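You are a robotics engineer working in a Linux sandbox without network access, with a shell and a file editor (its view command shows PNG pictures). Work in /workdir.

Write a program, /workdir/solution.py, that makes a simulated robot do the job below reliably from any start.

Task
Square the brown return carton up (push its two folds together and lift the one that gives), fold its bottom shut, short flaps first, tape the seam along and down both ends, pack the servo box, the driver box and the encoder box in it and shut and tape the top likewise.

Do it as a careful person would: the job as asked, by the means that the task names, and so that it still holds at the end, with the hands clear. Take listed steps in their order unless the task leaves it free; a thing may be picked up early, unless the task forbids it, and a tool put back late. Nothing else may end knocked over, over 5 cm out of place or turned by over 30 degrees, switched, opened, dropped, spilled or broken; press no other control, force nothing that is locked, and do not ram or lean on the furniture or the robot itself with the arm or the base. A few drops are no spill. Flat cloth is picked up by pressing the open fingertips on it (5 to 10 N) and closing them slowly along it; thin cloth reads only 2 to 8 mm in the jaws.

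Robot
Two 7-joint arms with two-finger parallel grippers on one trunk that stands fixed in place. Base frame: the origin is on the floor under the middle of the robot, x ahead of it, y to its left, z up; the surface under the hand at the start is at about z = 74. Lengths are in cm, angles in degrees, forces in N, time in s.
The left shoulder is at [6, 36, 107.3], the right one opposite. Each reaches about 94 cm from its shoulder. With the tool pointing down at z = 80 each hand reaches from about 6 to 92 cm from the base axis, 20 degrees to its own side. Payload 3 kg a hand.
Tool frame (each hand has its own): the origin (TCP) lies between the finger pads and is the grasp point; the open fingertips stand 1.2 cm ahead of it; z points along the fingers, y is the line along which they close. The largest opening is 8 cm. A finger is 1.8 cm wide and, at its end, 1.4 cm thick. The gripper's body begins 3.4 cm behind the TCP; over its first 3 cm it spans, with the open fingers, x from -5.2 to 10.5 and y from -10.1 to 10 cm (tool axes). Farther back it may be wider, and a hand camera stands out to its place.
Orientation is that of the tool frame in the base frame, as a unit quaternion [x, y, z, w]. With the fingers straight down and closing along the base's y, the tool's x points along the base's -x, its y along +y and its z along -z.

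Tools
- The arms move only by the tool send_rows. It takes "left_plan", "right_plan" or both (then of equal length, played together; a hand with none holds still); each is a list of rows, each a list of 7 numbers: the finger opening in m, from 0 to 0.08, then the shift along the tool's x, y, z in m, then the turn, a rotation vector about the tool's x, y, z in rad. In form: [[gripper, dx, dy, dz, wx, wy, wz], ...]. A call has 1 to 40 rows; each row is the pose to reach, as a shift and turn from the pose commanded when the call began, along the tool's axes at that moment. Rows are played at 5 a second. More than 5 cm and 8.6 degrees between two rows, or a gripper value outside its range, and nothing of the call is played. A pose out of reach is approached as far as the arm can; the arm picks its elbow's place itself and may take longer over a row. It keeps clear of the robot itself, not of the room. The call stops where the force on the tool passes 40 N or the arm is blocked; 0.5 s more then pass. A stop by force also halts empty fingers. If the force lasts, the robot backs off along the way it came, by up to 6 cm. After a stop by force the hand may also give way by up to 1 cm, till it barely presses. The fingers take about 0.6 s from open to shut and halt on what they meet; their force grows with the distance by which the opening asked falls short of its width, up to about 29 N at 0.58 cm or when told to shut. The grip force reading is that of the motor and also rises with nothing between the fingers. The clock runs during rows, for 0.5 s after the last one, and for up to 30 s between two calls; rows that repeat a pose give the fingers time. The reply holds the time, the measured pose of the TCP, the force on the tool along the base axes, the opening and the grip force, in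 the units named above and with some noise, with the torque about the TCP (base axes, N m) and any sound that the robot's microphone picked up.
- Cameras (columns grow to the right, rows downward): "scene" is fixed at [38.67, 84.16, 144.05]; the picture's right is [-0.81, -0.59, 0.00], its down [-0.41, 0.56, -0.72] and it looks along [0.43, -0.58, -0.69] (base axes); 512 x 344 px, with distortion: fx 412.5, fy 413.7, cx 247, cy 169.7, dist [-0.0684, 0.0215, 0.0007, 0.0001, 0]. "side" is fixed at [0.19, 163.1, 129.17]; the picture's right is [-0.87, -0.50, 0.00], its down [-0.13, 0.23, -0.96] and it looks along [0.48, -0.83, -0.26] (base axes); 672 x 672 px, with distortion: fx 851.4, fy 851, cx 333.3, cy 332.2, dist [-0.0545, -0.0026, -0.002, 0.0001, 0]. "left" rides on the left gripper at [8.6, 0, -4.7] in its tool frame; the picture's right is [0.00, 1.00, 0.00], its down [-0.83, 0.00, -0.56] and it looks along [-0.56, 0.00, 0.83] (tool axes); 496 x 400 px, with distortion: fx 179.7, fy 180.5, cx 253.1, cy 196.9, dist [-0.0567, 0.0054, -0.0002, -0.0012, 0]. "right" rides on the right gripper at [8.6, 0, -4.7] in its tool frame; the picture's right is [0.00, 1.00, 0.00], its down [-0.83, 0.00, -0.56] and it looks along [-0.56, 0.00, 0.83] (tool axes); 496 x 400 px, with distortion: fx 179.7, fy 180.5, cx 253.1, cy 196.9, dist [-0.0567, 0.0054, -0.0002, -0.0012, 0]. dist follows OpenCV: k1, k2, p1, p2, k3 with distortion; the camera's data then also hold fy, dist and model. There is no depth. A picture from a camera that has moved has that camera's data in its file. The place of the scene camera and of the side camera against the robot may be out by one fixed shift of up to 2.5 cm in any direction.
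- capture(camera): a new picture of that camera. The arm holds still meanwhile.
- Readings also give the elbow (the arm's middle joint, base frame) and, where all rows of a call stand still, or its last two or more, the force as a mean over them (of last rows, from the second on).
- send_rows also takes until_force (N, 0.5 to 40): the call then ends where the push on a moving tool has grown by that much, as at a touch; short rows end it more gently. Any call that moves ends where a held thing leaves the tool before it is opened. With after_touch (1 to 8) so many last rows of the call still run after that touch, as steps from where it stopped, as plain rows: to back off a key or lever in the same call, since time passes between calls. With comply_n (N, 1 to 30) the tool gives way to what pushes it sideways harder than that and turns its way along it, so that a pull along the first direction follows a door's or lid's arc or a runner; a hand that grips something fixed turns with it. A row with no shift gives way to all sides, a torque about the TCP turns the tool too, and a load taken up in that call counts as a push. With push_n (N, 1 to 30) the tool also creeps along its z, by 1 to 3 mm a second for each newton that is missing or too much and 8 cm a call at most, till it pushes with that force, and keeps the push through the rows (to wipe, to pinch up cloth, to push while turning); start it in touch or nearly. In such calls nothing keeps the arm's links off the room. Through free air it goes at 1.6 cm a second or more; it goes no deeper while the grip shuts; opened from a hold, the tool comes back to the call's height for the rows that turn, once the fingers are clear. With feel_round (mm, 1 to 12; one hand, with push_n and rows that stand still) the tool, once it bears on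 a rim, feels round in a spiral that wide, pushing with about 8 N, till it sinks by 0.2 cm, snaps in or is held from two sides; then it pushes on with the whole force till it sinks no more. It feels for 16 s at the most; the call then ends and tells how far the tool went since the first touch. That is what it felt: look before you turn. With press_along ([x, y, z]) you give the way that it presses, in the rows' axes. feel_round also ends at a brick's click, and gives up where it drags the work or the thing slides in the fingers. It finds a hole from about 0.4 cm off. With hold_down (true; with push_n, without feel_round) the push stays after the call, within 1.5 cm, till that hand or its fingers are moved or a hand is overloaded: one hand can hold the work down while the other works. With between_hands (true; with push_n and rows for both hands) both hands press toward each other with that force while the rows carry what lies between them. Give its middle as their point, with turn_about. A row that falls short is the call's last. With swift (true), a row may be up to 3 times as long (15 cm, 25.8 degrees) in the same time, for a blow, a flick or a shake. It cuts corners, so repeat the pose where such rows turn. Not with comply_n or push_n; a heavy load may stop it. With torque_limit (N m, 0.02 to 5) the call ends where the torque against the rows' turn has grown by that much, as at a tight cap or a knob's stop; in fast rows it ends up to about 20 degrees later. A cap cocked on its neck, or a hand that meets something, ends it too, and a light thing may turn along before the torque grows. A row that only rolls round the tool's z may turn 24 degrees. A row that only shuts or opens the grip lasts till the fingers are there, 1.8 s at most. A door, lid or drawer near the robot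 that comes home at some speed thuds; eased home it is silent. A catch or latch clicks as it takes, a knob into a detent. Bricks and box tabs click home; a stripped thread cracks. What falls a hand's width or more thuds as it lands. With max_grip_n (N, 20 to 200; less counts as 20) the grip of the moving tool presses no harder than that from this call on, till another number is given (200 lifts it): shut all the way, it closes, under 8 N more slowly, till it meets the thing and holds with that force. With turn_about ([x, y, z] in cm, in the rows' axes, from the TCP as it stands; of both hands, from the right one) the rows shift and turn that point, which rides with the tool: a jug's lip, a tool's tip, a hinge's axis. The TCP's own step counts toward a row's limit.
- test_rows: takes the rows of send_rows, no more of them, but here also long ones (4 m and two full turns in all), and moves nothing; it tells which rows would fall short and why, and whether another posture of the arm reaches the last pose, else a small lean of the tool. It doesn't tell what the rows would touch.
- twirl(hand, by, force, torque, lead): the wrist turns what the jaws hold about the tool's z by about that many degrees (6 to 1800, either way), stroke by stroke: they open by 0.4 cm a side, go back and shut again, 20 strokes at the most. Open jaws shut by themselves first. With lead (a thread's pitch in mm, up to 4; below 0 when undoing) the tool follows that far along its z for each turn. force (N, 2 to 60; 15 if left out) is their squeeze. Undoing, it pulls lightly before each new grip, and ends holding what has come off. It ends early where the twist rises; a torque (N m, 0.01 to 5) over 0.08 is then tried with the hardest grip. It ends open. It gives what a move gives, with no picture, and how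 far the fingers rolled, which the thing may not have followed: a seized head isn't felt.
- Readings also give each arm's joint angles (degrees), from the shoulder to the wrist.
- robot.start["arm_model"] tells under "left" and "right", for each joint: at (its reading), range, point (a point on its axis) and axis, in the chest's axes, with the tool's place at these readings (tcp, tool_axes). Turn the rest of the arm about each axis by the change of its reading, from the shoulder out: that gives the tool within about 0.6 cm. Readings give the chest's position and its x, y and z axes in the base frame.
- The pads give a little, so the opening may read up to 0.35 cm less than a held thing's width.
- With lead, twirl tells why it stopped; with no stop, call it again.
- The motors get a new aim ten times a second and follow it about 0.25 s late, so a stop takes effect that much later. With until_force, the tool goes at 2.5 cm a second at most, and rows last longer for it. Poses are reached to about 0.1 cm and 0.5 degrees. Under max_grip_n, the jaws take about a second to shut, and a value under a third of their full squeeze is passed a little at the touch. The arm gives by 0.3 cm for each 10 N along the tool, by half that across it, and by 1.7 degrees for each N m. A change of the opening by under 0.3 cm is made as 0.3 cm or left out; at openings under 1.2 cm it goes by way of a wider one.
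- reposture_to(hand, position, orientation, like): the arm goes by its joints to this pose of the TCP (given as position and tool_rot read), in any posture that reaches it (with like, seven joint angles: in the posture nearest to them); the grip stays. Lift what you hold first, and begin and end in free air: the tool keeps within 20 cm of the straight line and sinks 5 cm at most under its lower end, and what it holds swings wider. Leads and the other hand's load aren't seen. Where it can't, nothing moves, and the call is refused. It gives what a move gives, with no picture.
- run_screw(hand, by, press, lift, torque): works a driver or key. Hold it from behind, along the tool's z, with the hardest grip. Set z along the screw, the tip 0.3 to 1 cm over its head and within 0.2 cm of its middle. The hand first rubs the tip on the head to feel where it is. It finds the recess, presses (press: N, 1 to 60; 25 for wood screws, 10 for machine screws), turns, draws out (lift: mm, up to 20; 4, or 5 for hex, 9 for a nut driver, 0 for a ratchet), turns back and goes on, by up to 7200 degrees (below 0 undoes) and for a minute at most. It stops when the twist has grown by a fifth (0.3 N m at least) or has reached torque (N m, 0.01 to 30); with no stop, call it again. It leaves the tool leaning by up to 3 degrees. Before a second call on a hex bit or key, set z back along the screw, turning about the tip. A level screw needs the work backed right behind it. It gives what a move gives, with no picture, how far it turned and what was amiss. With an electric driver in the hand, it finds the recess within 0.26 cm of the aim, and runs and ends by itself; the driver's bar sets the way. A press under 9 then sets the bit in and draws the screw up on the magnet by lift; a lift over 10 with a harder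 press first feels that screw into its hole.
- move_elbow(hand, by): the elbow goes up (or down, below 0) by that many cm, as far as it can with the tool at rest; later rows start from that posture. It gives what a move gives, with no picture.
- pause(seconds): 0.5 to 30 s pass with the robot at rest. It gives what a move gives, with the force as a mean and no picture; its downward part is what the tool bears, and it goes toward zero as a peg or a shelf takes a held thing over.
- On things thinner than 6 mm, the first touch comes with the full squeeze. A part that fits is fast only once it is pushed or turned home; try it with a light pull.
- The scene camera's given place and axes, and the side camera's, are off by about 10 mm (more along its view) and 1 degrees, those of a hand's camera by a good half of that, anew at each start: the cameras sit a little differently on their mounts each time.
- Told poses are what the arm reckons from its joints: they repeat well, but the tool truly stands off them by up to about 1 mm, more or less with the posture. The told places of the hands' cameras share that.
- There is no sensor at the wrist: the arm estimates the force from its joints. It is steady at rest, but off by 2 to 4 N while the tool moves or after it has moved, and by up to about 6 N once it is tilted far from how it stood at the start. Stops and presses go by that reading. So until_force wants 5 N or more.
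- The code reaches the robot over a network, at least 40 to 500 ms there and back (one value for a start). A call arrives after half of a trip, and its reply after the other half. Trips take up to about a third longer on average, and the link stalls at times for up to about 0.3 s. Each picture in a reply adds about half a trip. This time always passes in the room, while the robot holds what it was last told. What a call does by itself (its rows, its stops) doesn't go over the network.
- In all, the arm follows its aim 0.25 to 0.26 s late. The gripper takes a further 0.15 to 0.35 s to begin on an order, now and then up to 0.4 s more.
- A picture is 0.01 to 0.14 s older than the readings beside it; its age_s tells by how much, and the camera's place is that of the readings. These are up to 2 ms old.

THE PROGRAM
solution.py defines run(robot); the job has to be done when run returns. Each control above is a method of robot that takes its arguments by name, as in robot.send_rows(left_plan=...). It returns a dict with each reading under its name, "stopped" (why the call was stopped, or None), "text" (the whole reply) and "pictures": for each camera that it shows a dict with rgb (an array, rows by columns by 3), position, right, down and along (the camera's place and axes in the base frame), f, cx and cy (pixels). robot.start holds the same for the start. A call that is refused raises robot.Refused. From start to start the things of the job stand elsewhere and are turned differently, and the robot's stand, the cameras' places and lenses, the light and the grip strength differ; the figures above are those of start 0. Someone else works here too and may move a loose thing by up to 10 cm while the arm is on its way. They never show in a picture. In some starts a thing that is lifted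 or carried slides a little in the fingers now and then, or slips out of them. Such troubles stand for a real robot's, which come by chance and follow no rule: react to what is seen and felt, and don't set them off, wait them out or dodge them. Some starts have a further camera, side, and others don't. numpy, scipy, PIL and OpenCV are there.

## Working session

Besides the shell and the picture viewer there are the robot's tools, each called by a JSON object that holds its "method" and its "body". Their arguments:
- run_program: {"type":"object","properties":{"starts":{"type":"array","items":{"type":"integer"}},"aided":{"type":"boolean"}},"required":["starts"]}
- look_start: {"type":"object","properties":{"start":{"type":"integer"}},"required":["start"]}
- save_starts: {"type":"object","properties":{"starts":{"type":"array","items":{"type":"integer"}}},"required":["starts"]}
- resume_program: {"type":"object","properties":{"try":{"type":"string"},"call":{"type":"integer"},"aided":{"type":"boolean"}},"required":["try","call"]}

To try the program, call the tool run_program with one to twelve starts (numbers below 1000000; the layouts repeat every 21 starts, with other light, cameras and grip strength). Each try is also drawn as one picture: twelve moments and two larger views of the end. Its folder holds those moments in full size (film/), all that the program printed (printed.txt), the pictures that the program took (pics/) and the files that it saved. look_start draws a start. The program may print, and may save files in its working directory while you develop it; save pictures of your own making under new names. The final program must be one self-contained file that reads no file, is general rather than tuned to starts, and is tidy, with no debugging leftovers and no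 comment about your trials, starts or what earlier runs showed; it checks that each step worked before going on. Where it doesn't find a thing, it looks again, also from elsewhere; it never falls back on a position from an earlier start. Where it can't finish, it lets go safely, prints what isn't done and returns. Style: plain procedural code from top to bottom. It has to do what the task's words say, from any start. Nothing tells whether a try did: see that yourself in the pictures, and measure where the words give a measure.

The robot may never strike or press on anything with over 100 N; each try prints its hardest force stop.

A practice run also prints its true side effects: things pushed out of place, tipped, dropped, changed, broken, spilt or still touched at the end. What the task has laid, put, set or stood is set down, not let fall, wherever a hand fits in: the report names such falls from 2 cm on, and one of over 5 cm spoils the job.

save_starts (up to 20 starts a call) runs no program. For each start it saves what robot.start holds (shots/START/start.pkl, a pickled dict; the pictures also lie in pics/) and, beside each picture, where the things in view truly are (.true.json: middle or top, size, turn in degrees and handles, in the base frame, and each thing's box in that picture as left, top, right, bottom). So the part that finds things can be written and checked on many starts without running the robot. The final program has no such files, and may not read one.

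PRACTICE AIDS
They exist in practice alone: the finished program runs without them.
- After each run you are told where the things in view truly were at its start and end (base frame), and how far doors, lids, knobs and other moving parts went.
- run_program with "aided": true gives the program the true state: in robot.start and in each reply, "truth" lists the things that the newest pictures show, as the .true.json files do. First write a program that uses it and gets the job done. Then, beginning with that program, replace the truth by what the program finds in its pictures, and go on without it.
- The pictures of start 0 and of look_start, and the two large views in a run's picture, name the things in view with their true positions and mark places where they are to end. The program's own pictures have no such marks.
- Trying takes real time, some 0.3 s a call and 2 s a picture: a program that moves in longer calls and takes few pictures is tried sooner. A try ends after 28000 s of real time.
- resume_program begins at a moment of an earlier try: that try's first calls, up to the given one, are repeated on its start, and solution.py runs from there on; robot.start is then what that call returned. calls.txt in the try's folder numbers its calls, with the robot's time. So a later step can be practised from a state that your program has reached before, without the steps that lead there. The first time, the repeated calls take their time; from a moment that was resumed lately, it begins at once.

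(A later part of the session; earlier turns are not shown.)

View /workdir/view/scenes0.png

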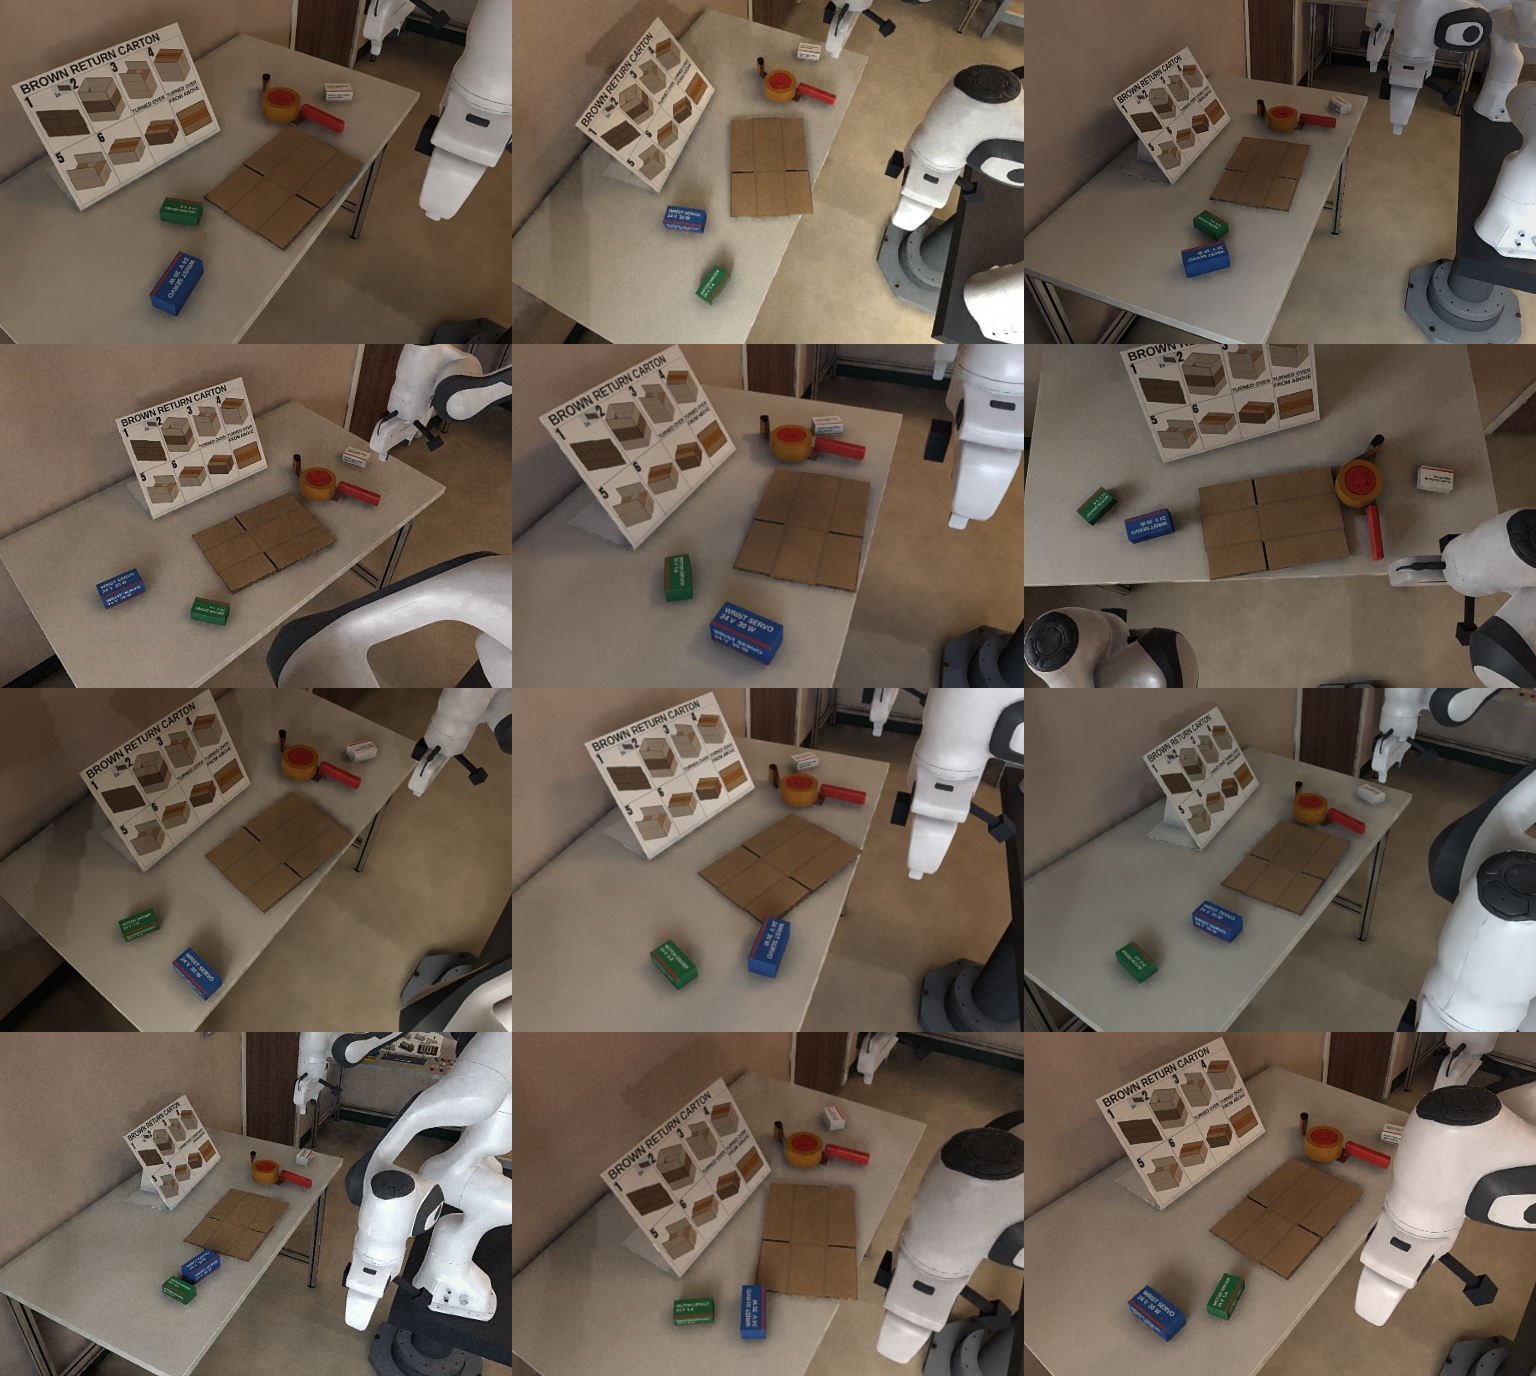

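View /workdir/view/scenes1.png

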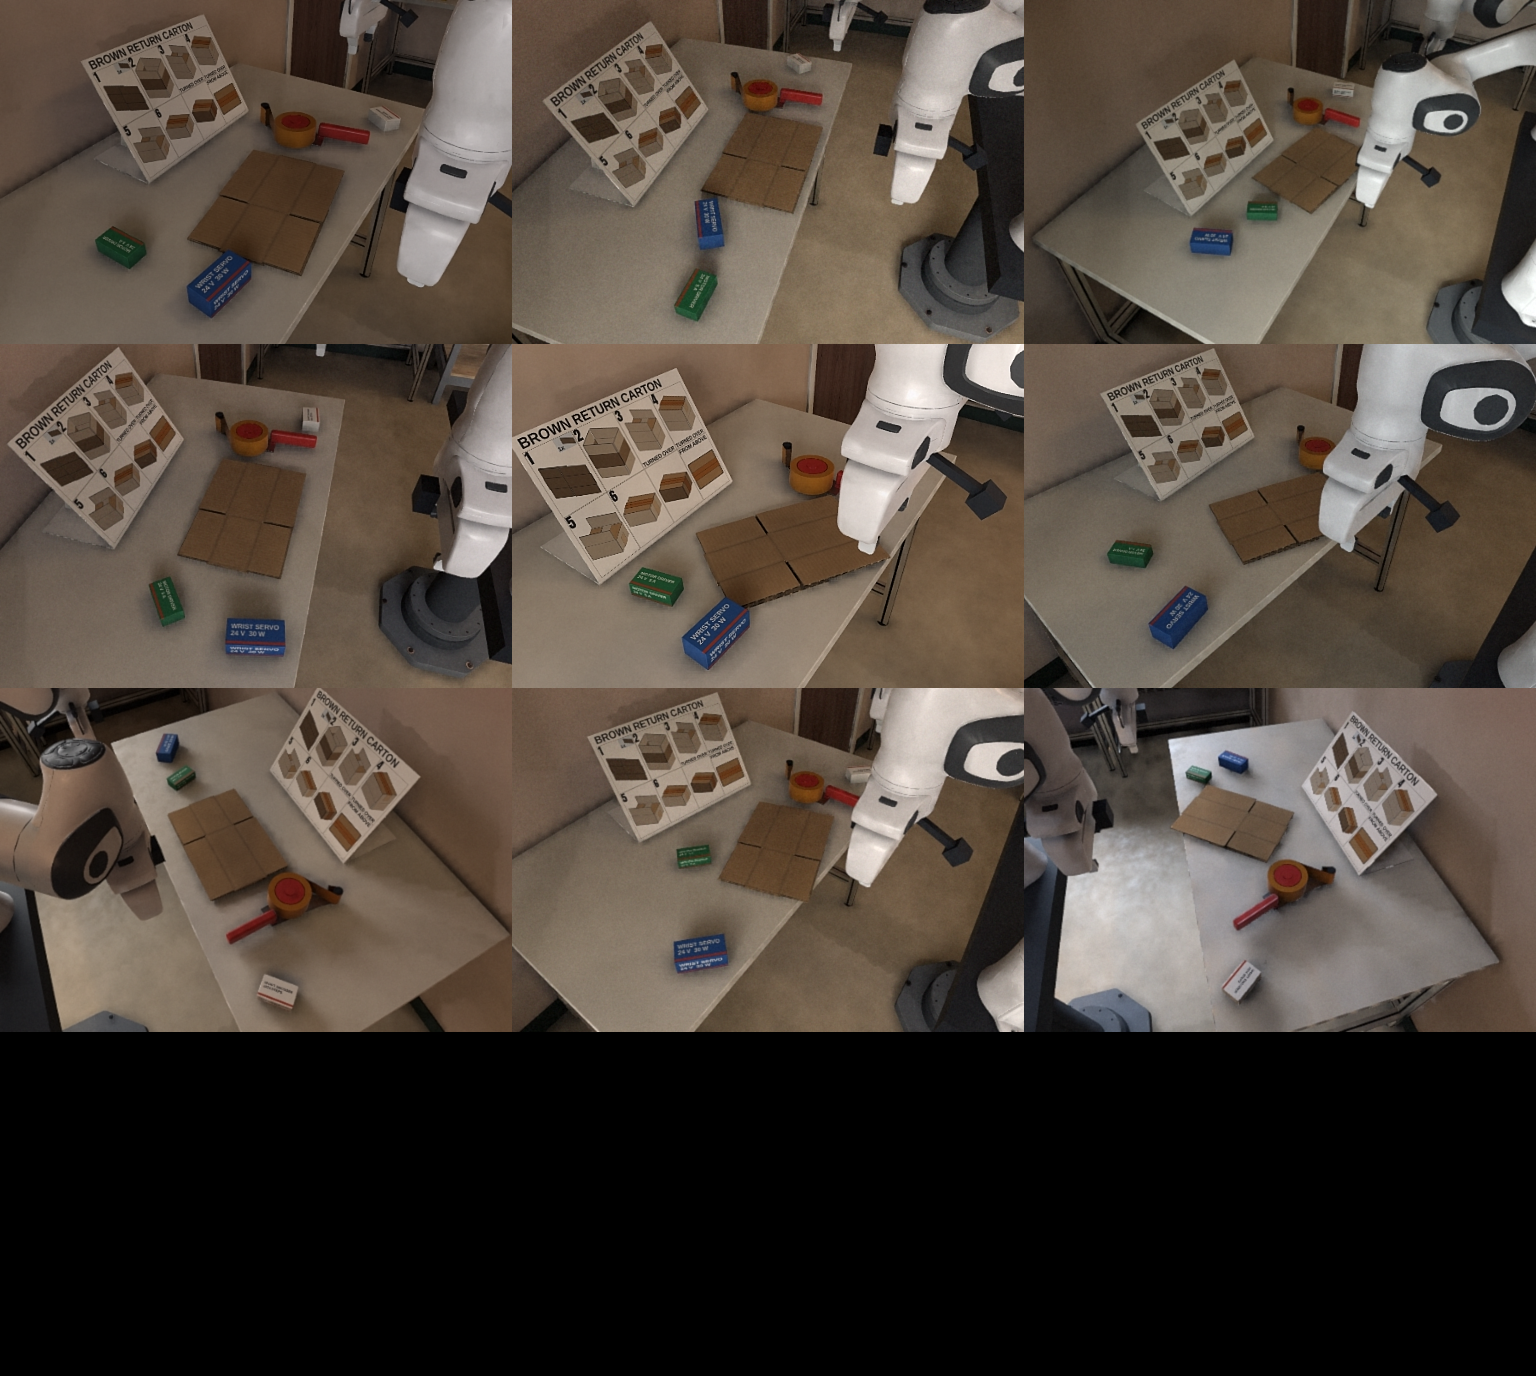

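```bash
mkdir -p /workdir/dev && cd /workdir/dev && cat > lib0.py <<'EOF'
import numpy as np, json, pickle, math
import cv2
from scipy.spatial.transform import Rotation as Rot
np.set_printoptions(precision=2, suppress=True, linewidth=160)

class S: pass
st = S()

def unit(v):
    v = np.asarray(v, float); return v / np.linalg.norm(v)
def rot(axis, deg):
    return Rot.from_rotvec(unit(axis) * math.radians(deg)).as_matrix()
X, Y, Z = np.eye(3)
def frame(z, x):
    z = unit(z); x = np.asarray(x, float); x = unit(x - z * (x @ z))
    return np.column_stack([x, np.cross(z, x), z])
DOWN = frame(-Z, -X)
def meas(h, r=None):
    r = r or st.last
    return np.array(r[h + '_position'], float), Rot.from_quat(r[h + '_tool_rot']).as_matrix()
def init(robot):
    st.robot = robot; st.last = robot.start
    st.cmd = {h: meas(h) for h in ('left', 'right')}
    st.grip = {h: (8.0 if robot.start[h + '_opening'] > 7.8 else robot.start[h + '_opening']) for h in ('left', 'right')}
    st.n = 0
def took(r):
    st.last = r; return r
def show(tag=''):
    r = st.last
    for h in ('left', 'right'):
        print(tag, h[0], 't=%.1f' % r['time'], 'p', r[h + '_position'], 'F', r[h + '_force'], 'M', r[h+'_moment'], 'op', r[h + '_opening'], 'gf', r[h + '_grasp_force'], 'q', r[h + '_joint angles'])
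    if r['stopped']: print('   STOPPED', r['stopped'])
def interp(a, b, step=4.0, turn=8.0, n=None):
    (p0, R0), (p1, R1) = a, b
    w = Rot.from_matrix(R0.T @ R1).as_rotvec()
    if n is None:
        n = max(1, int(math.ceil(max(np.linalg.norm(p1 - p0) / step, math.degrees(np.linalg.norm(w)) / turn) - 1e-6)))
    return [(p0 + (p1 - p0) * k / n, R0 @ Rot.from_rotvec(w * k / n).as_matrix()) for k in range(1, n + 1)]
def play(paths, grips=None, **kw):
    """paths: hand -> list of (p, R) or (p, R, grip)."""
    n = max(len(v) for v in paths.values())
    paths = {h: list(v) + [v[-1]] * (n - len(v)) for h, v in paths.items()}
    for i in range(0, n, 40):
        args = {}
        for h, path in paths.items():
            p0, R0 = st.cmd[h]; rows = []
            for q in path[i:i + 40]:
                if len(q) > 2: st.grip[h] = q[2]
                rows.append([st.grip[h] / 100] + list(R0.T @ (q[0] - p0) / 100) + list(Rot.from_matrix(R0.T @ q[1]).as_rotvec()))
            args[h + '_plan'] = [[float(v) for v in row] for row in rows]
        r = took(st.robot.send_rows(**args, **kw))
        for h, path in paths.items():
            q = path[min(n, i + 40) - 1]
            st.cmd[h] = (np.array(q[0], float), q[1])
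            if r['stopped'] or np.linalg.norm(meas(h)[0] - q[0]) > 1.5 or any(k in kw for k in ('push_n', 'comply_n')):
                st.cmd[h] = meas(h)
        if r['stopped']:
            print('   stopped:', r['stopped']); return r
    return r
def go(h, p=None, R=None, grip=None, step=4.0, turn=8.0, **kw):
    p = st.cmd[h][0] if p is None else np.array(p, float)
    R = st.cmd[h][1] if R is None else R
    if grip is not None: st.grip[h] = grip
    return play({h: interp(st.cmd[h], (p, R), step, turn)}, **kw)
def go2(L, Rr, step=4.0, turn=8.0, **kw):
    n = max(len(interp(st.cmd['left'], L, step, turn)), len(interp(st.cmd['right'], Rr, step, turn)))
    return play({'left': interp(st.cmd['left'], L, n=n), 'right': interp(st.cmd['right'], Rr, n=n)}, **kw)
def snap(cam, name=None):
    r = took(st.robot.capture(camera=cam))
    if name:
        pickle.dump({'pic': r['pictures'][cam], 'truth': r.get('truth')}, open(name + '.pkl', 'wb'))
    return r['pictures'][cam]
CAM_P = np.array([8.6, 0, -4.7]); CAM_R = np.column_stack([[0, 1, 0], unit([-0.8266, 0, -0.5628]), unit([-0.5628, 0, 0.8266])])
def cam_pose(eye, target, up):
    """Tool pose that puts the hand camera at eye looking at target; up = direction toward the picture's bottom."""
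    a = unit(np.array(target, float) - eye); d = np.asarray(up, float); d = unit(d - a * (a @ d))
    R = np.column_stack([np.cross(d, a), d, a]) @ CAM_R.T
    return np.array(eye, float) - R @ CAM_P, R
EOF
cat > e1.py <<'EOF'
def run(robot):
    import os, time
    init(robot)
    print(os.getcwd(), os.listdir('.'), os.path.exists('/workdir/dev'))
    print([m for m in dir(robot) if not m.startswith('_')])
    print(robot.start.get('truth'))
    # board
    p, R = cam_pose([74, 28, 103], [100, 28, 88], [1, 0, 1])
    print(p, R)
    r = go('right', [62, -10, 106])
    print(r['text']); print(r.keys(), r['pictures'].keys())
    r = go('left', p, R); show('board')
    snap('left', 'board')
    p, R = cam_pose([80, -1, 97], [84, -1, 76], [1, 0, 0])
    print(p, R)
    go('left', [55, 45, 105], DOWN)
    r = go('right', p, R); show('gun')
    snap('right', 'gun1')
    snap('scene', 'sc')
EOF
cat lib0.py e1.py > ../solution.py
```

```text
(no output)
```

{"method": "run_program", "body": {"starts": [0], "aided": true}}

```text
start 0: the program ran to its end; ended at 9 s after 7 calls; force stops 0; side effects: none; picture: runs/003_start0/film.png
truly, at the start (base frame, cm): brown return carton middle [72.8, 29.0, 74.2], turned -94.0 degrees; servo box middle [73.6, 58.6, 76.1], turned 101.0 degrees; brown return carton inside top [68.8, 29.3, 81.3], turned -94.0 degrees; driver box middle [85.3, 44.8, 75.5], turned 25.0 degrees; encoder box middle [78.9, -17.8, 75.7], turned -143.0 degrees; brown return carton right bottom flap middle [63.8, 12.6, 74.4], turned to -0.0 degrees (shut 90.0, open 0.0); brown return carton back bottom flap middle [63.7, 15.7, 75.1], turned to 0.0 degrees (shut 90.0, open 0.0); brown return carton back wall middle [71.8,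 15.1, 75.1], turned to 178.0 degrees (shut 90.0, open 0.0); brown return carton back top flap middle [79.9, 14.5, 75.1], turned to 0.0 degrees (shut 90.0, open 0.0); red tape gun middle [84.8, -1.1, 76.9], turned -6.0 degrees; brown return carton front bottom flap middle [64.7, 29.6, 74.2], turned to 0.0 degrees (shut 90.0, open 0.0); brown return carton left bottom flap middle [65.3, 32.6, 74.8], turned to 0.0 degrees (shut 90.0, open 0.0); brown return carton left wall middle [73.0, 32.0, 74.8], turned to 2.0 degrees (shut 90.0, open 0.0); brown return carton front top flap middle [80.9, 28.5, 74.2], turned to 0.0 degrees (shut 90.0, open 0.0)
truly, at the end (base frame, cm): brown return carton middle [72.8, 29.0, 74.2], turned -94.0 degrees; servo box middle [73.6, 58.6, 76.1], turned 101.0 degrees; brown return carton inside top [68.8, 29.3, 81.3], turned -94.0 degrees; driver box middle [85.3, 44.8, 75.5], turned 25.0 degrees; encoder box middle [78.9, -17.8, 75.7], turned -143.0 degrees; red tape gun middle [84.8, -1.1, 76.9], turned -6.0 degrees; brown return carton right top flap middle [79.3, 11.5, 74.4], turned to -0.0 degrees (shut 90.0, open 0.0); brown return carton right wall middle [71.6, 12.1, 74.4], turned to 2.0 degrees (shut 90.0, open 0.0); brown return carton back top flap middle [79.9, 14.5, 75.1], turned to 0.0 degrees (shut 90.0, open 0.0); brown return carton back wall middle [71.8, 15.1, 75.1], turned to 178.0 degrees (shut 90.0, open 0.0); brown return carton right bottom flap middle [63.8, 12.6, 74.4], turned to -0.0 degrees (shut 90.0, open 0.0); brown return carton back bottom flap middle [63.7, 15.7, 75.1], turned to 0.0 degrees (shut 90.0, open 0.0); brown return carton left bottom flap middle [65.3, 32.6, 74.8], turned to 0.0 degrees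 (shut 90.0, open 0.0); brown return carton front bottom flap middle [64.7, 29.6, 74.2], turned to 0.0 degrees (shut 90.0, open 0.0); brown return carton left wall middle [73.0, 32.0, 74.8], turned to 2.0 degrees (shut 90.0, open 0.0); brown return carton front top flap middle [80.9, 28.5, 74.2], turned to 0.0 degrees (shut 90.0, open 0.0)
truly, parts that move: brown return carton right bottom flap turns from 90 (shut) to 0 (open) degrees: -0 at the start, -0 to -0 on the way, -0 at the end; brown return carton back bottom flap turns from 90 (shut) to 0 (open) degrees: 0 at the start, 0 to 0 on the way, 0 at the end; brown return carton back wall turns from 90 (shut) to 0 (open) degrees: 178 at the start, 178 to 178 on the way, 178 at the end; brown return carton back top flap turns from 90 (shut) to 0 (open) degrees: 0 at the start, 0 to 0 on the way, 0 at the end; brown return carton front bottom flap turns from 90 (shut) to 0 (open) degrees: 0 at the start, 0 to 0 on the way, 0 at the end; brown return carton left bottom flap turns from 90 (shut) to 0 (open) degrees: 0 at the start, 0 to 0 on the way, 0 at the end; brown return carton left wall turns from 90 (shut) to 0 (open) degrees: 2 at the start, 2 to 2 on the way, 2 at the end; brown return carton front top flap turns from 90 (shut) to 0 (open) degrees: 0 at the start, 0 to 0 on the way, 0 at the end
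re': [65.3, 32.6, 74.8], 'handles': [[62.4, 30.6, 74.9]], 'moves': 'turns', 'axis': [-0.07, -1.0, 0.03], 'pivot': [68.8, 32.3, 74.8], 'now': 0.0, 'shut_open': [90.0, 0.0]}, {'name': 'brown return carton left wall', 'centre': [73.0, 32.0, 74.8], 'moves': 'turns', 'axis': [-1.0, 0.07, 0.0], 'pivot': [72.5, 25.1, 74.9], 'now': 2.0, 'shut_open': [90.0, 0.0]}, {'name': 'brown return carton front top flap', 'centre': [80.9, 28.5, 74.2], 'handles': [[83.6, 28.3, 74.2]], 'moves': 'turns', 'axis': [-0.07, -1.0, 0.0], 'pivot': [77.3, 28.7, 74.2], 'now': 0.0, 'shut_open': [90.0, 0.0]}]
[ 83.79  28.   102.51] [[-0.9   0.    0.43]
 [ 0.    1.    0.  ]
 [-0.43  0.   -0.9 ]]
time: 1.4
left_position: [39.23, 39.66, 107.21]
left_tool_rot: [0.0, 1.0, -0.001, 0.001]
left_force: [0.2, -0.4, -0.6]
left_moment: [0.06, -0.07, 0.24]
left_opening: 8.01
left_grasp_force: 0.0
left_joint angles: [-8.5, -39.2, 2.0, 154.7, 1.5, 64.5, -7.6]
left_elbow: [-7.4, 33.72, 136.98]
right_position: [61.97, -9.96, 106.02]
right_tool_rot: [-0.001, 1.0, 0.001, 0.0]
right_force: [0.9, -0.7, -0.7]
right_moment: [0.12, -0.02, -0.01]
right_opening: 8.01
right_grasp_force: 0.0
right_joint angles: [23.3, 12.4, 1.7, 104.0, -0.3, 63.5, 25.1]
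right_elbow: [19.51, -29.9, 136.39]
right joints allow a turn about the tool's z of: [90.0, -240.0]
chest position: [-0.01, 0.01, 107.3]
chest axes: [[1.0, -0.0001, 0.0], [0.0001, 1.0, -0.0002], [0.0, 0.0002, 1.0]]
dict_keys(['stopped', 'text', 'time', 'left_position', 'left_tool_rot', 'left_force', 'left_moment', 'left_opening', 'left_grasp_force', 'left_joint angles', 'left_elbow', 'right_position', 'right_tool_rot', 'right_force', 'right_moment', 'right_opening', 'right_grasp_force', 'right_joint angles', 'right_elbow', "right joints allow a turn about the tool's z of", 'chest position', 'chest axes', 'truth', 'pictures']) dict_keys([])
board l t=4.4 p [83.74, 27.97, 102.6] F [-1.3, 0.1, 0.6] M [-0.04, -0.19, -0.12] op 8.01 gf 0.1 q [0.6, 32.8, 6.8, 87.0, -10.4, 35.4, 12.4]
board r t=4.4 p [61.93, -10.0, 106.05] F [-0.2, -0.8, 0.0] M [0.04, 0.15, -0.17] op 8.01 gf 0.1 q [23.4, 12.4, 1.7, 104.0, -0.4, 63.6, 25.2]
[86.02 -1.   89.26] [[-0.92  0.   -0.4 ]
 [ 0.    1.    0.  ]
 [ 0.4   0.   -0.92]]
gun l t=8.8 p [55.02, 45.0, 105.0] F [0.0, -0.4, 0.0] M [0.06, -0.12, -0.08] op 8.01 gf 0.1 q [-13.9, -7.0, 3.4, 129.9, 0.5, 57.1, -11.0]
gun r t=8.8 p [74.84, -5.17, 96.96] F [-0.2, -0.7, 0.5] M [0.06, -0.02, -0.05] op 8.01 gf 0.0 q [22.3, 69.7, 2.1, 20.1, 2.8, 101.6, 23.4]
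```

```bash
cd /workdir; ls -R runs/003_start0; head -c 600 runs/003_start0/printed.txt; cat runs/003_start0/calls.txt; cat > dev/v.py <<'EOF'
#!/usr/bin/env python3
"""v.py out.png scale cols file[:x0,y0,x1,y1] ... : montage"""
import sys
from PIL import Image
out, sc, cols = sys.argv[1], float(sys.argv[2]), int(sys.argv[3])
ims = []
for a in sys.argv[4:]:
    f, _, c = a.partition(':')
    im = Image.open(f).convert('RGB')
    if c: im = im.crop(tuple(int(v) for v in c.split(',')))
    ims.append(im.resize((int(im.width * sc), int(im.height * sc)), Image.LANCZOS))
w = max(i.width for i in ims); h = max(i.height for i in ims)
rows = (len(ims) + cols - 1) // cols
W = Image.new('RGB', (w * min(cols, len(ims)), h * rows))
for k, im in enumerate(ims): W.paste(im, ((k % cols) * w, (k // cols) * h))
W.save(out)
EOF
chmod +x dev/v.py
```

```text
runs/003_start0:
board.pkl
calls.txt
film
film.png
gun1.pkl
pics
printed.txt
sc.pkl
solution.py

runs/003_start0/film:
00_0s.png
01_0s.png
02_7s.png
03_7s.png
04_7s.png
05_7s.png
06_9s.png
07_9s.png
08_9s.png
09_9s.png
10_9s.png
11_9s.png

runs/003_start0/pics:
000_left.json
000_left.png
000_right.json
000_right.png
000_scene.json
000_scene.png
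000_side.json
000_side.png
003_left.json
003_left.png
007_right.json
007_right.png
008_scene.json
008_scene.png
/workdir/runs/003_start0 ['.link', 'solution.py', 'printed.txt', 'pics'] True
['Refused', 'start']
[{'name': 'brown return carton', 'centre': [72.8, 29.0, 74.2], 'size': [20.0, 9.1, 0.4], 'yaw': -94.0, 'tilt': 0, 'foot_top_z': [74.0, 74.3]}, {'name': 'servo box', 'centre': [73.6, 58.6, 76.1], 'size': [10.5, 5.2, 4.2], 'yaw': 101.0, 'tilt': 0, 'foot_top_z': [74.0, 78.2]}, {'name': 'brown return carton inside', 'top': [68.8, 29.3, 81.3], 'size': [18.8, 12.8], 'yaw': -94.0}, {'name': 'driver box', 'centre': [85.3, 44.8, 75.5], 'size': [8.5, 4.6, 3.0], 'yaw': 25.0, 'tilt': 0, 'foot_top_z': [74.0, 1 1.4 s send_rows
2 4.4 s send_rows
3 4.4 s capture
4 6.9 s send_rows
5 8.8 s send_rows
6 8.9 s capture
7 9.0 s capture
```

```bash
cd /workdir; dev/v.py view/a.png 2.2 1 runs/003_start0/pics/003_left.png; dev/v.py view/b.png 2.2 1 runs/003_start0/pics/007_right.png
```

```text
(no output)
```

View /workdir/view/a.png

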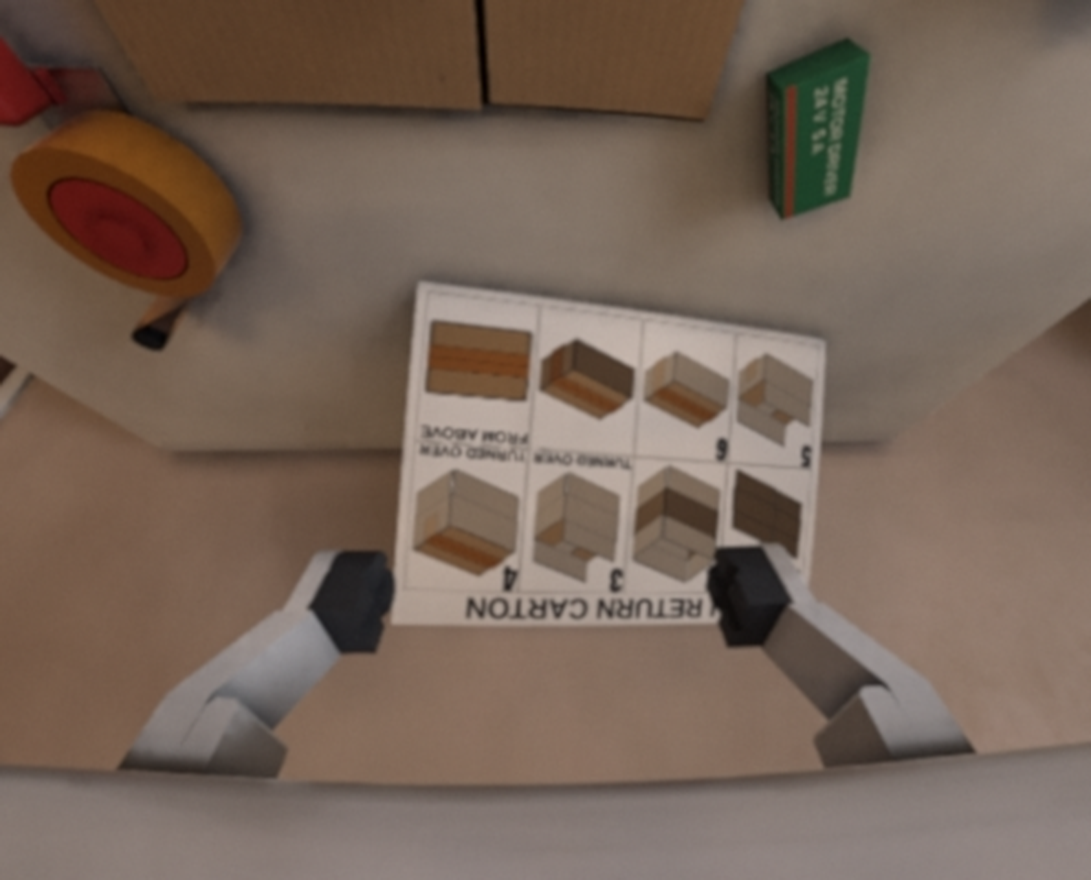

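View /workdir/view/b.png

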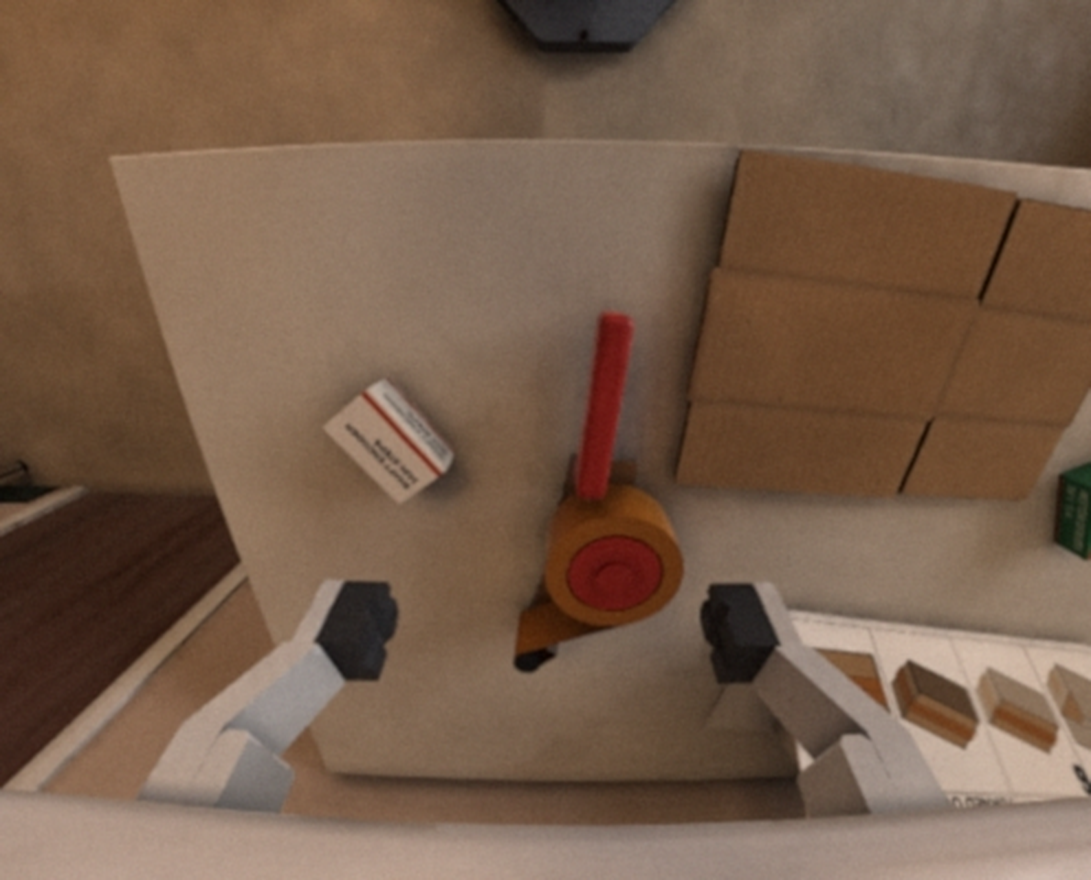

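```bash
cd /workdir/dev && cat > e2.py <<'EOF'
def T(name):
    for t in st.truth:
        if t['name'] == name: return t
def run(robot):
    init(robot)
    st.truth = robot.start['truth']
    g = T('red tape gun'); h = np.array(g['handles'][0]); yaw = g['yaw']
    print(g)
    R = rot(Z, yaw) @ DOWN
    go('right', h + [0, 0, 12], R, grip=6); show()
    snap('right', 'g0')
    go('right', h + [0, 0, 0], R, step=2); show()
    snap('right', 'g1')
    go('right', grip=0); go('right'); show()
    snap('right', 'g2')
    go('right', h + [0, 0, 15], R, step=2); show()
    go('right', [52, -5, 100], rot(Z, 90) @ DOWN); show()
    snap('right', 'g3')
    # gun now extends along +y from (52,-5)
    for k, (eye, tgt, up) in enumerate([([50, 12, 118], [50, 12, 100], [0, -1, 0]), ([52, 16, 113], [52, 16, 100], [0, -1, 0]),
                                      ([53, 32, 106], [53, 18, 100], [0, 0, 1]),]):
        p, R = cam_pose(eye, tgt, up)
        print(p, R)
        p, R = cam_pose(eye, tgt, -np.array(up))
        print(p, R)
    snap('scene'); snap('side')
EOF
cat lib0.py e2.py > ../solution.py
```

```text
(no output)
```

{"method": "run_program", "body": {"starts": [0], "aided": true}}

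```text
start 0: the program ran to its end; ended at 12 s after 12 calls; force stops 0; side effects: pk gun is still touched; picture: runs/004_start0/film.png
truly, at the start (base frame, cm): brown return carton middle [72.8, 29.0, 74.2], turned -94.0 degrees; servo box middle [73.6, 58.6, 76.1], turned 101.0 degrees; brown return carton inside top [68.8, 29.3, 81.3], turned -94.0 degrees; driver box middle [85.3, 44.8, 75.5], turned 25.0 degrees; encoder box middle [78.9, -17.8, 75.7], turned -143.0 degrees; brown return carton right bottom flap middle [63.8, 12.6, 74.4], turned to -0.0 degrees (shut 90.0, open 0.0); brown return carton back bottom flap middle [63.7, 15.7, 75.1], turned to 0.0 degrees (shut 90.0, open 0.0); brown return carton back wall middle [71.8, 15.1, 75.1], turned to 178.0 degrees (shut 90.0, open 0.0); brown return carton back top flap middle [79.9, 14.5, 75.1], turned to 0.0 degrees (shut 90.0, open 0.0); red tape gun middle [84.8, -1.1, 76.9], turned -6.0 degrees; brown return carton front bottom flap middle [64.7, 29.6, 74.2], turned to 0.0 degrees (shut 90.0, open 0.0); brown return carton left bottom flap middle [65.3, 32.6, 74.8], turned to 0.0 degrees (shut 90.0, open 0.0); brown return carton left wall middle [73.0, 32.0, 74.8], turned to 2.0 degrees (shut 90.0, open 0.0); brown return carton front top flap middle [80.9, 28.5, 74.2], turned to 0.0 degrees (shut 90.0, open 0.0)
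truly, at the end (base frame, cm): brown return carton middle [72.8, 29.0, 74.2], turned -94.0 degrees; servo box middle [73.6, 58.6, 76.1], turned 101.0 degrees; brown return carton inside top [68.8, 29.3, 81.3], turned -94.0 degrees; driver box middle [85.3, 44.8, 75.5], turned 25.0 degrees; encoder box middle [78.9, -17.8, 75.7], turned -143.0 degrees; red tape gun middle [50.3, 2.3, 93.6], turned 90.0 degrees; brown return carton right bottom flap middle [63.8, 12.6, 74.4], turned to -0.0 degrees (shut 90.0, open 0.0); brown return carton back bottom flap middle [63.7, 15.7, 75.1], turned to 0.0 degrees (shut 90.0, open 0.0); brown return carton right wall middle [71.6, 12.1, 74.4], turned to 2.0 degrees (shut 90.0, open 0.0); brown return carton back wall middle [71.8, 15.1, 75.1], turned to 178.0 degrees (shut 90.0, open 0.0); brown return carton right top flap middle [79.3, 11.5, 74.4], turned to -0.0 degrees (shut 90.0, open 0.0); brown return carton left bottom flap middle [65.3, 32.6, 74.8], turned to 0.0 degrees (shut 90.0, open 0.0); brown return carton back top flap middle [79.9, 14.5, 75.1], turned to 0.0 degrees (shut 90.0, open 0.0); brown return carton front bottom flap middle [64.7, 29.6, 74.2], turned to 0.0 degrees (shut 90.0, open 0.0)
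truly, parts that move: brown return carton right bottom flap turns from 90 (shut) to 0 (open) degrees: -0 at the start, -0 to -0 on the way, -0 at the end; brown return carton back bottom flap turns from 90 (shut) to 0 (open) degrees: 0 at the start, 0 to 0 on the way, 0 at the end; brown return carton back wall turns from 90 (shut) to 0 (open) degrees: 178 at the start, 178 to 178 on the way, 178 at the end; brown return carton back top flap turns from 90 (shut) to 0 (open) degrees: 0 at the start, 0 to 0 on the way, 0 at the end; brown return carton front bottom flap turns from 90 (shut) to 0 (open) degrees: 0 at the start, 0 to 0 on the way, 0 at the end; brown return carton left bottom flap turns from 90 (shut) to 0 (open) degrees: 0 at the start, 0 to 0 on the way, 0 at the end; brown return carton left wall turns from 90 (shut) to 0 (open) degrees: 2 at the start, 2 to 2 on the way, 2 at the end; brown return carton front top flap turns from 90 (shut) to 0 (open) degrees: 0 at the start, 0 to 0 on the way, 0 at the end
{'name': 'red tape gun', 'centre': [84.8, -1.1, 76.9], 'size': [30.7, 12.5, 5.8], 'yaw': -6.0, 'tilt': 0, 'foot_top_z': [74.0, 79.8], 'handles': [[75.3, -1.9, 76.9]]}
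 l t=1.8 p [39.2, 39.66, 107.24] F [0.1, -0.6, -0.1] M [0.25, -0.1, 0.03] op 8.01 gf 0.0 q [-8.5, -39.3, 2.0, 154.7, 1.4, 64.4, -7.6]
 r t=1.8 p [75.27, -1.93, 88.99] F [-1.2, -0.7, -0.2] M [-0.1, -0.13, -0.13] op 6.01 gf 0.1 q [25.1, 53.7, 1.7, 62.7, -1.2, 63.6, 32.3]
 l t=3.7 p [39.21, 39.66, 107.23] F [0.0, -0.4, 0.4] M [0.13, -0.13, -0.03] op 8.01 gf 0.1 q [-8.5, -39.3, 2.0, 154.7, 1.4, 64.5, -7.6]
 r t=3.7 p [75.3, -1.87, 76.93] F [-0.9, -1.7, -0.6] M [0.15, -0.05, -0.18] op 6.01 gf 0.1 q [25.3, 65.8, 1.4, 59.0, -1.3, 55.2, 32.8]
 l t=6.0 p [39.22, 39.66, 107.23] F [0.1, -0.5, 0.4] M [0.14, -0.12, -0.04] op 8.01 gf 0.1 q [-8.5, -39.3, 2.0, 154.7, 1.4, 64.5, -7.6]
 r t=6.0 p [75.27, -1.9, 76.88] F [0.5, -1.1, -0.4] M [-0.06, 0.1, -0.4] op 2.2 gf 28.9 q [25.4, 65.8, 1.3, 59.0, -1.3, 55.4, 32.9]
 l t=8.5 p [39.23, 39.66, 107.22] F [-0.9, -0.4, 0.8] M [0.12, -0.34, 0.1] op 8.01 gf 0.0 q [-8.5, -39.3, 2.0, 154.7, 1.4, 64.5, -7.6]
 r t=8.5 p [75.23, -1.96, 91.95] F [0.1, -0.2, -4.0] M [-0.01, 0.44, -0.13] op 2.2 gf 29.4 q [25.2, 52.1, 1.6, 61.0, -1.1, 67.6, 32.6]
 l t=11.5 p [39.26, 39.65, 107.21] F [-0.5, -0.7, 0.9] M [0.0, -0.02, 0.04] op 8.01 gf 0.1 q [-8.5, -39.2, 2.0, 154.7, 1.5, 64.5, -7.6]
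 r t=11.5 p [51.97, -5.0, 99.96] F [-0.1, -1.4, -5.1] M [-0.08, -0.11, 0.04] op 2.2 gf 29.2 q [14.8, 6.1, 19.8, 122.3, -3.9, 52.2, -53.0]
[ 50.     7.54 109.27] [[ 0.    1.    0.  ]
 [ 0.83  0.    0.56]
 [ 0.56  0.   -0.83]]
[ 50.    16.46 109.27] [[ 0.   -1.    0.  ]
 [-0.83  0.   -0.56]
 [ 0.56  0.   -0.83]]
[ 52.    11.54 104.27] [[ 0.    1.    0.  ]
 [ 0.83  0.    0.56]
 [ 0.56  0.   -0.83]]
[ 52.    20.46 104.27] [[ 0.   -1.    0.  ]
 [-0.83  0.   -0.56]
 [ 0.56  0.   -0.83]]
[ 53.    22.22 106.67] [[ 0.    1.    0.  ]
 [ 0.84  0.   -0.54]
 [-0.54  0.   -0.84]]
[53.   25.74 98.46] [[ 0.   -1.    0.  ]
 [ 0.19  0.   -0.98]
 [ 0.98  0.    0.19]]
```

```bash
cd /workdir; ls runs/004_start0/pics/*.png; cd runs/004_start0/pics; /workdir/dev/v.py /workdir/view/a.png 1.4 2 $(ls 0*[1-9]*_right.png | head -4 | tail -3) 0*[1-9]*_side.png:100,100,600,500
```

```text
runs/004_start0/pics/000_left.png
runs/004_start0/pics/000_right.png
runs/004_start0/pics/000_scene.png
runs/004_start0/pics/000_side.png
runs/004_start0/pics/002_right.png
runs/004_start0/pics/004_right.png
runs/004_start0/pics/008_right.png
runs/004_start0/pics/012_right.png
runs/004_start0/pics/013_scene.png
runs/004_start0/pics/014_side.pngTraceback (most recent call last):
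  File "/workdir/dev/v.py", line 9, in <module>
    im = Image.open(f).convert('RGB')
         ~~~~~~~~~~^^^
    fp = builtins.open(filename, "rb")
FileNotFoundError: [Errno 2] No such file or directory: '0*[1-9]*_side.png'
```

View /workdir/view/a.png

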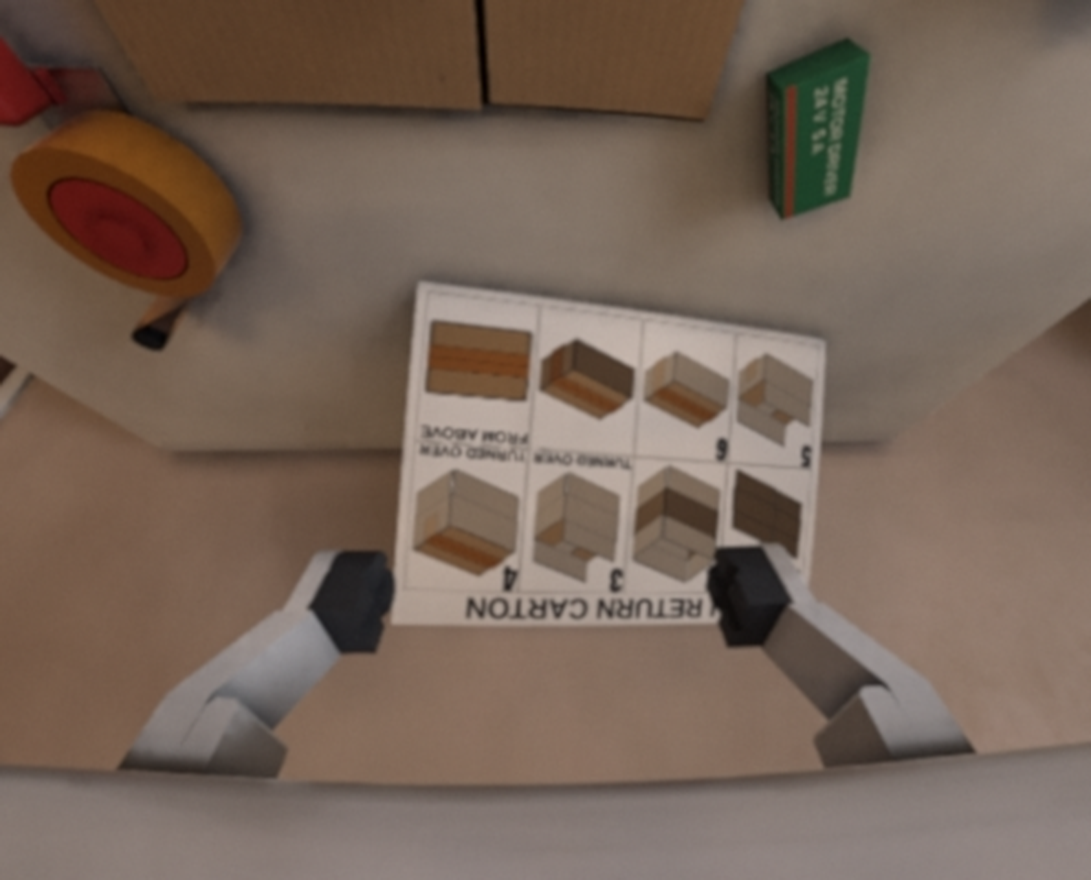

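```bash
cd /workdir/runs/004_start0/pics; /workdir/dev/v.py /workdir/view/a.png 1.4 2 002_right.png 008_right.png 012_right.png 014_side.png:200,100,672,500
```

```text
(no output)
```

View /workdir/view/a.png

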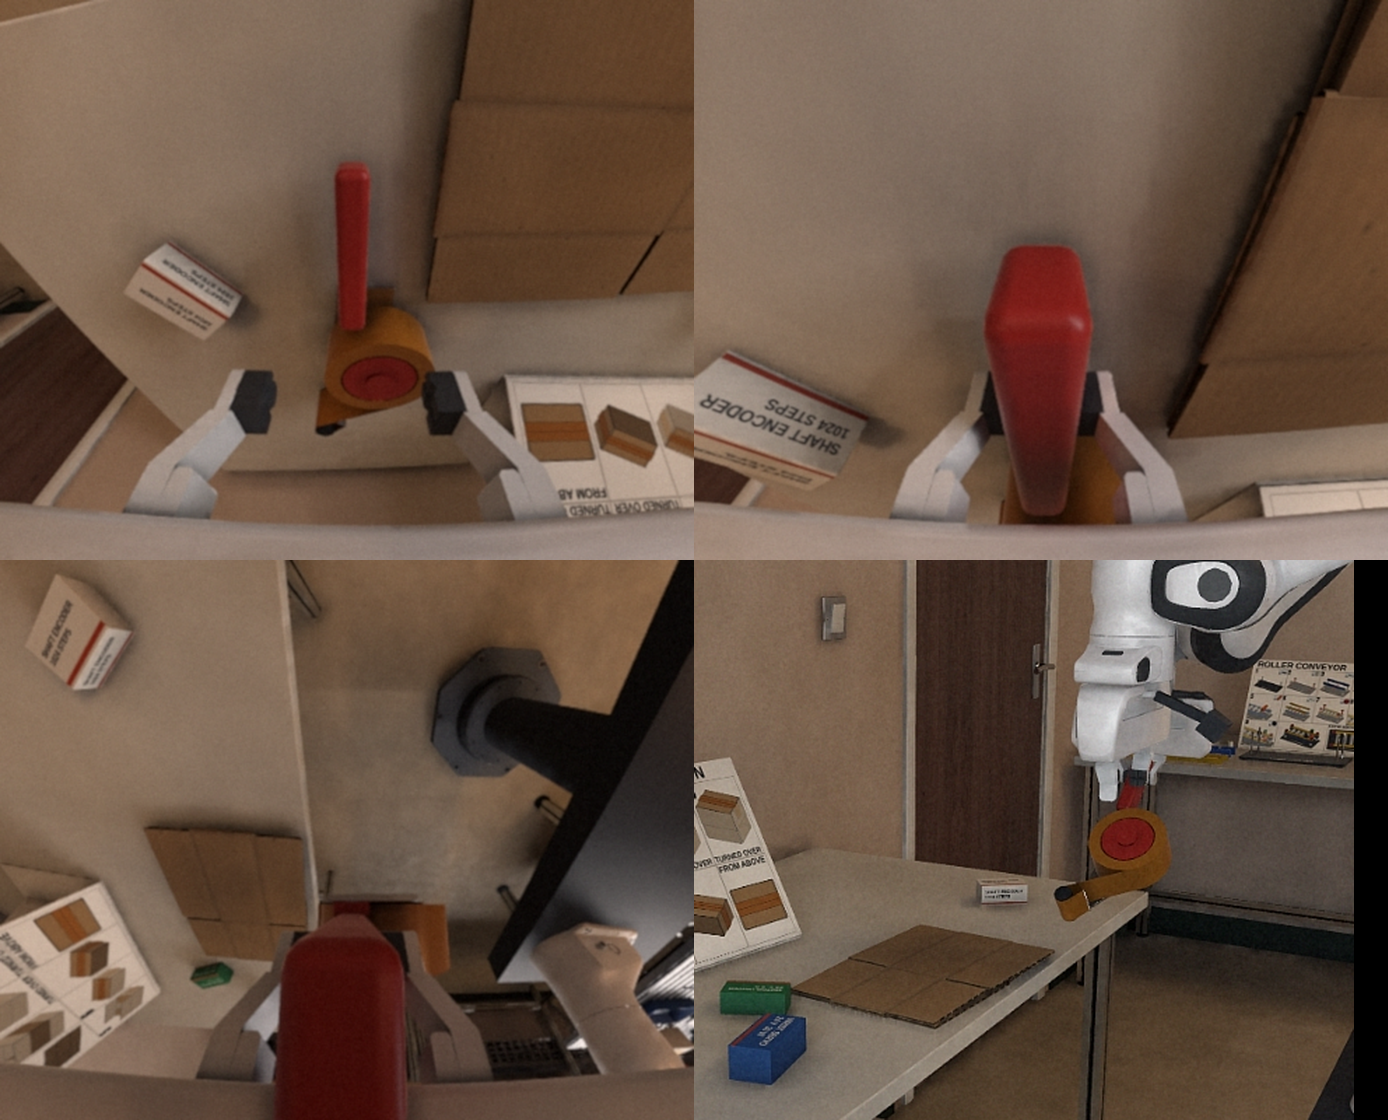

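```bash
cd /workdir/dev && cat > e3.py <<'EOF'
def T(name):
    for t in st.truth:
        if t['name'] == name: return t
def run(robot):
    init(robot)
    st.truth = robot.start['truth']
    g = T('red tape gun'); print(g)
    go('left', [40, 55, 105])
    views = [([70, 1.5, 95], [70, 1.5, 74], [1, 0, 0]),
             ([80, 0, 92], [80, 0, 74], [1, 0, 0]),
             ([84.5, -3, 91], [84.5, -3, 74], [1, 0, 0]),
             ([80, -15, 90], [80, -1, 77], [0, 0, -1]),
             ([81, -17, 83], [81, -1, 77], [0, 0, -1]),
             ]
    for k, (eye, tgt, up) in enumerate(views):
        p, R = cam_pose(np.array(eye, float), tgt, up)
        go('right', p, R); show(str(k))
        snap('right', 'g%d' % k)
    go('right', [60, -20, 105], DOWN)
    views = [([80, 18, 90], [80, 1, 77], [0, 0, -1]), ([82, 16, 84], [82, 0, 77], [0, 0, -1])]
    for k, (eye, tgt, up) in enumerate(views):
        p, R = cam_pose(np.array(eye, float), tgt, up)
        go('left', p, R); show(str(k))
        snap('left', 'h%d' % k)
EOF
cat lib0.py e3.py > ../solution.py
```

```text
(no output)
```

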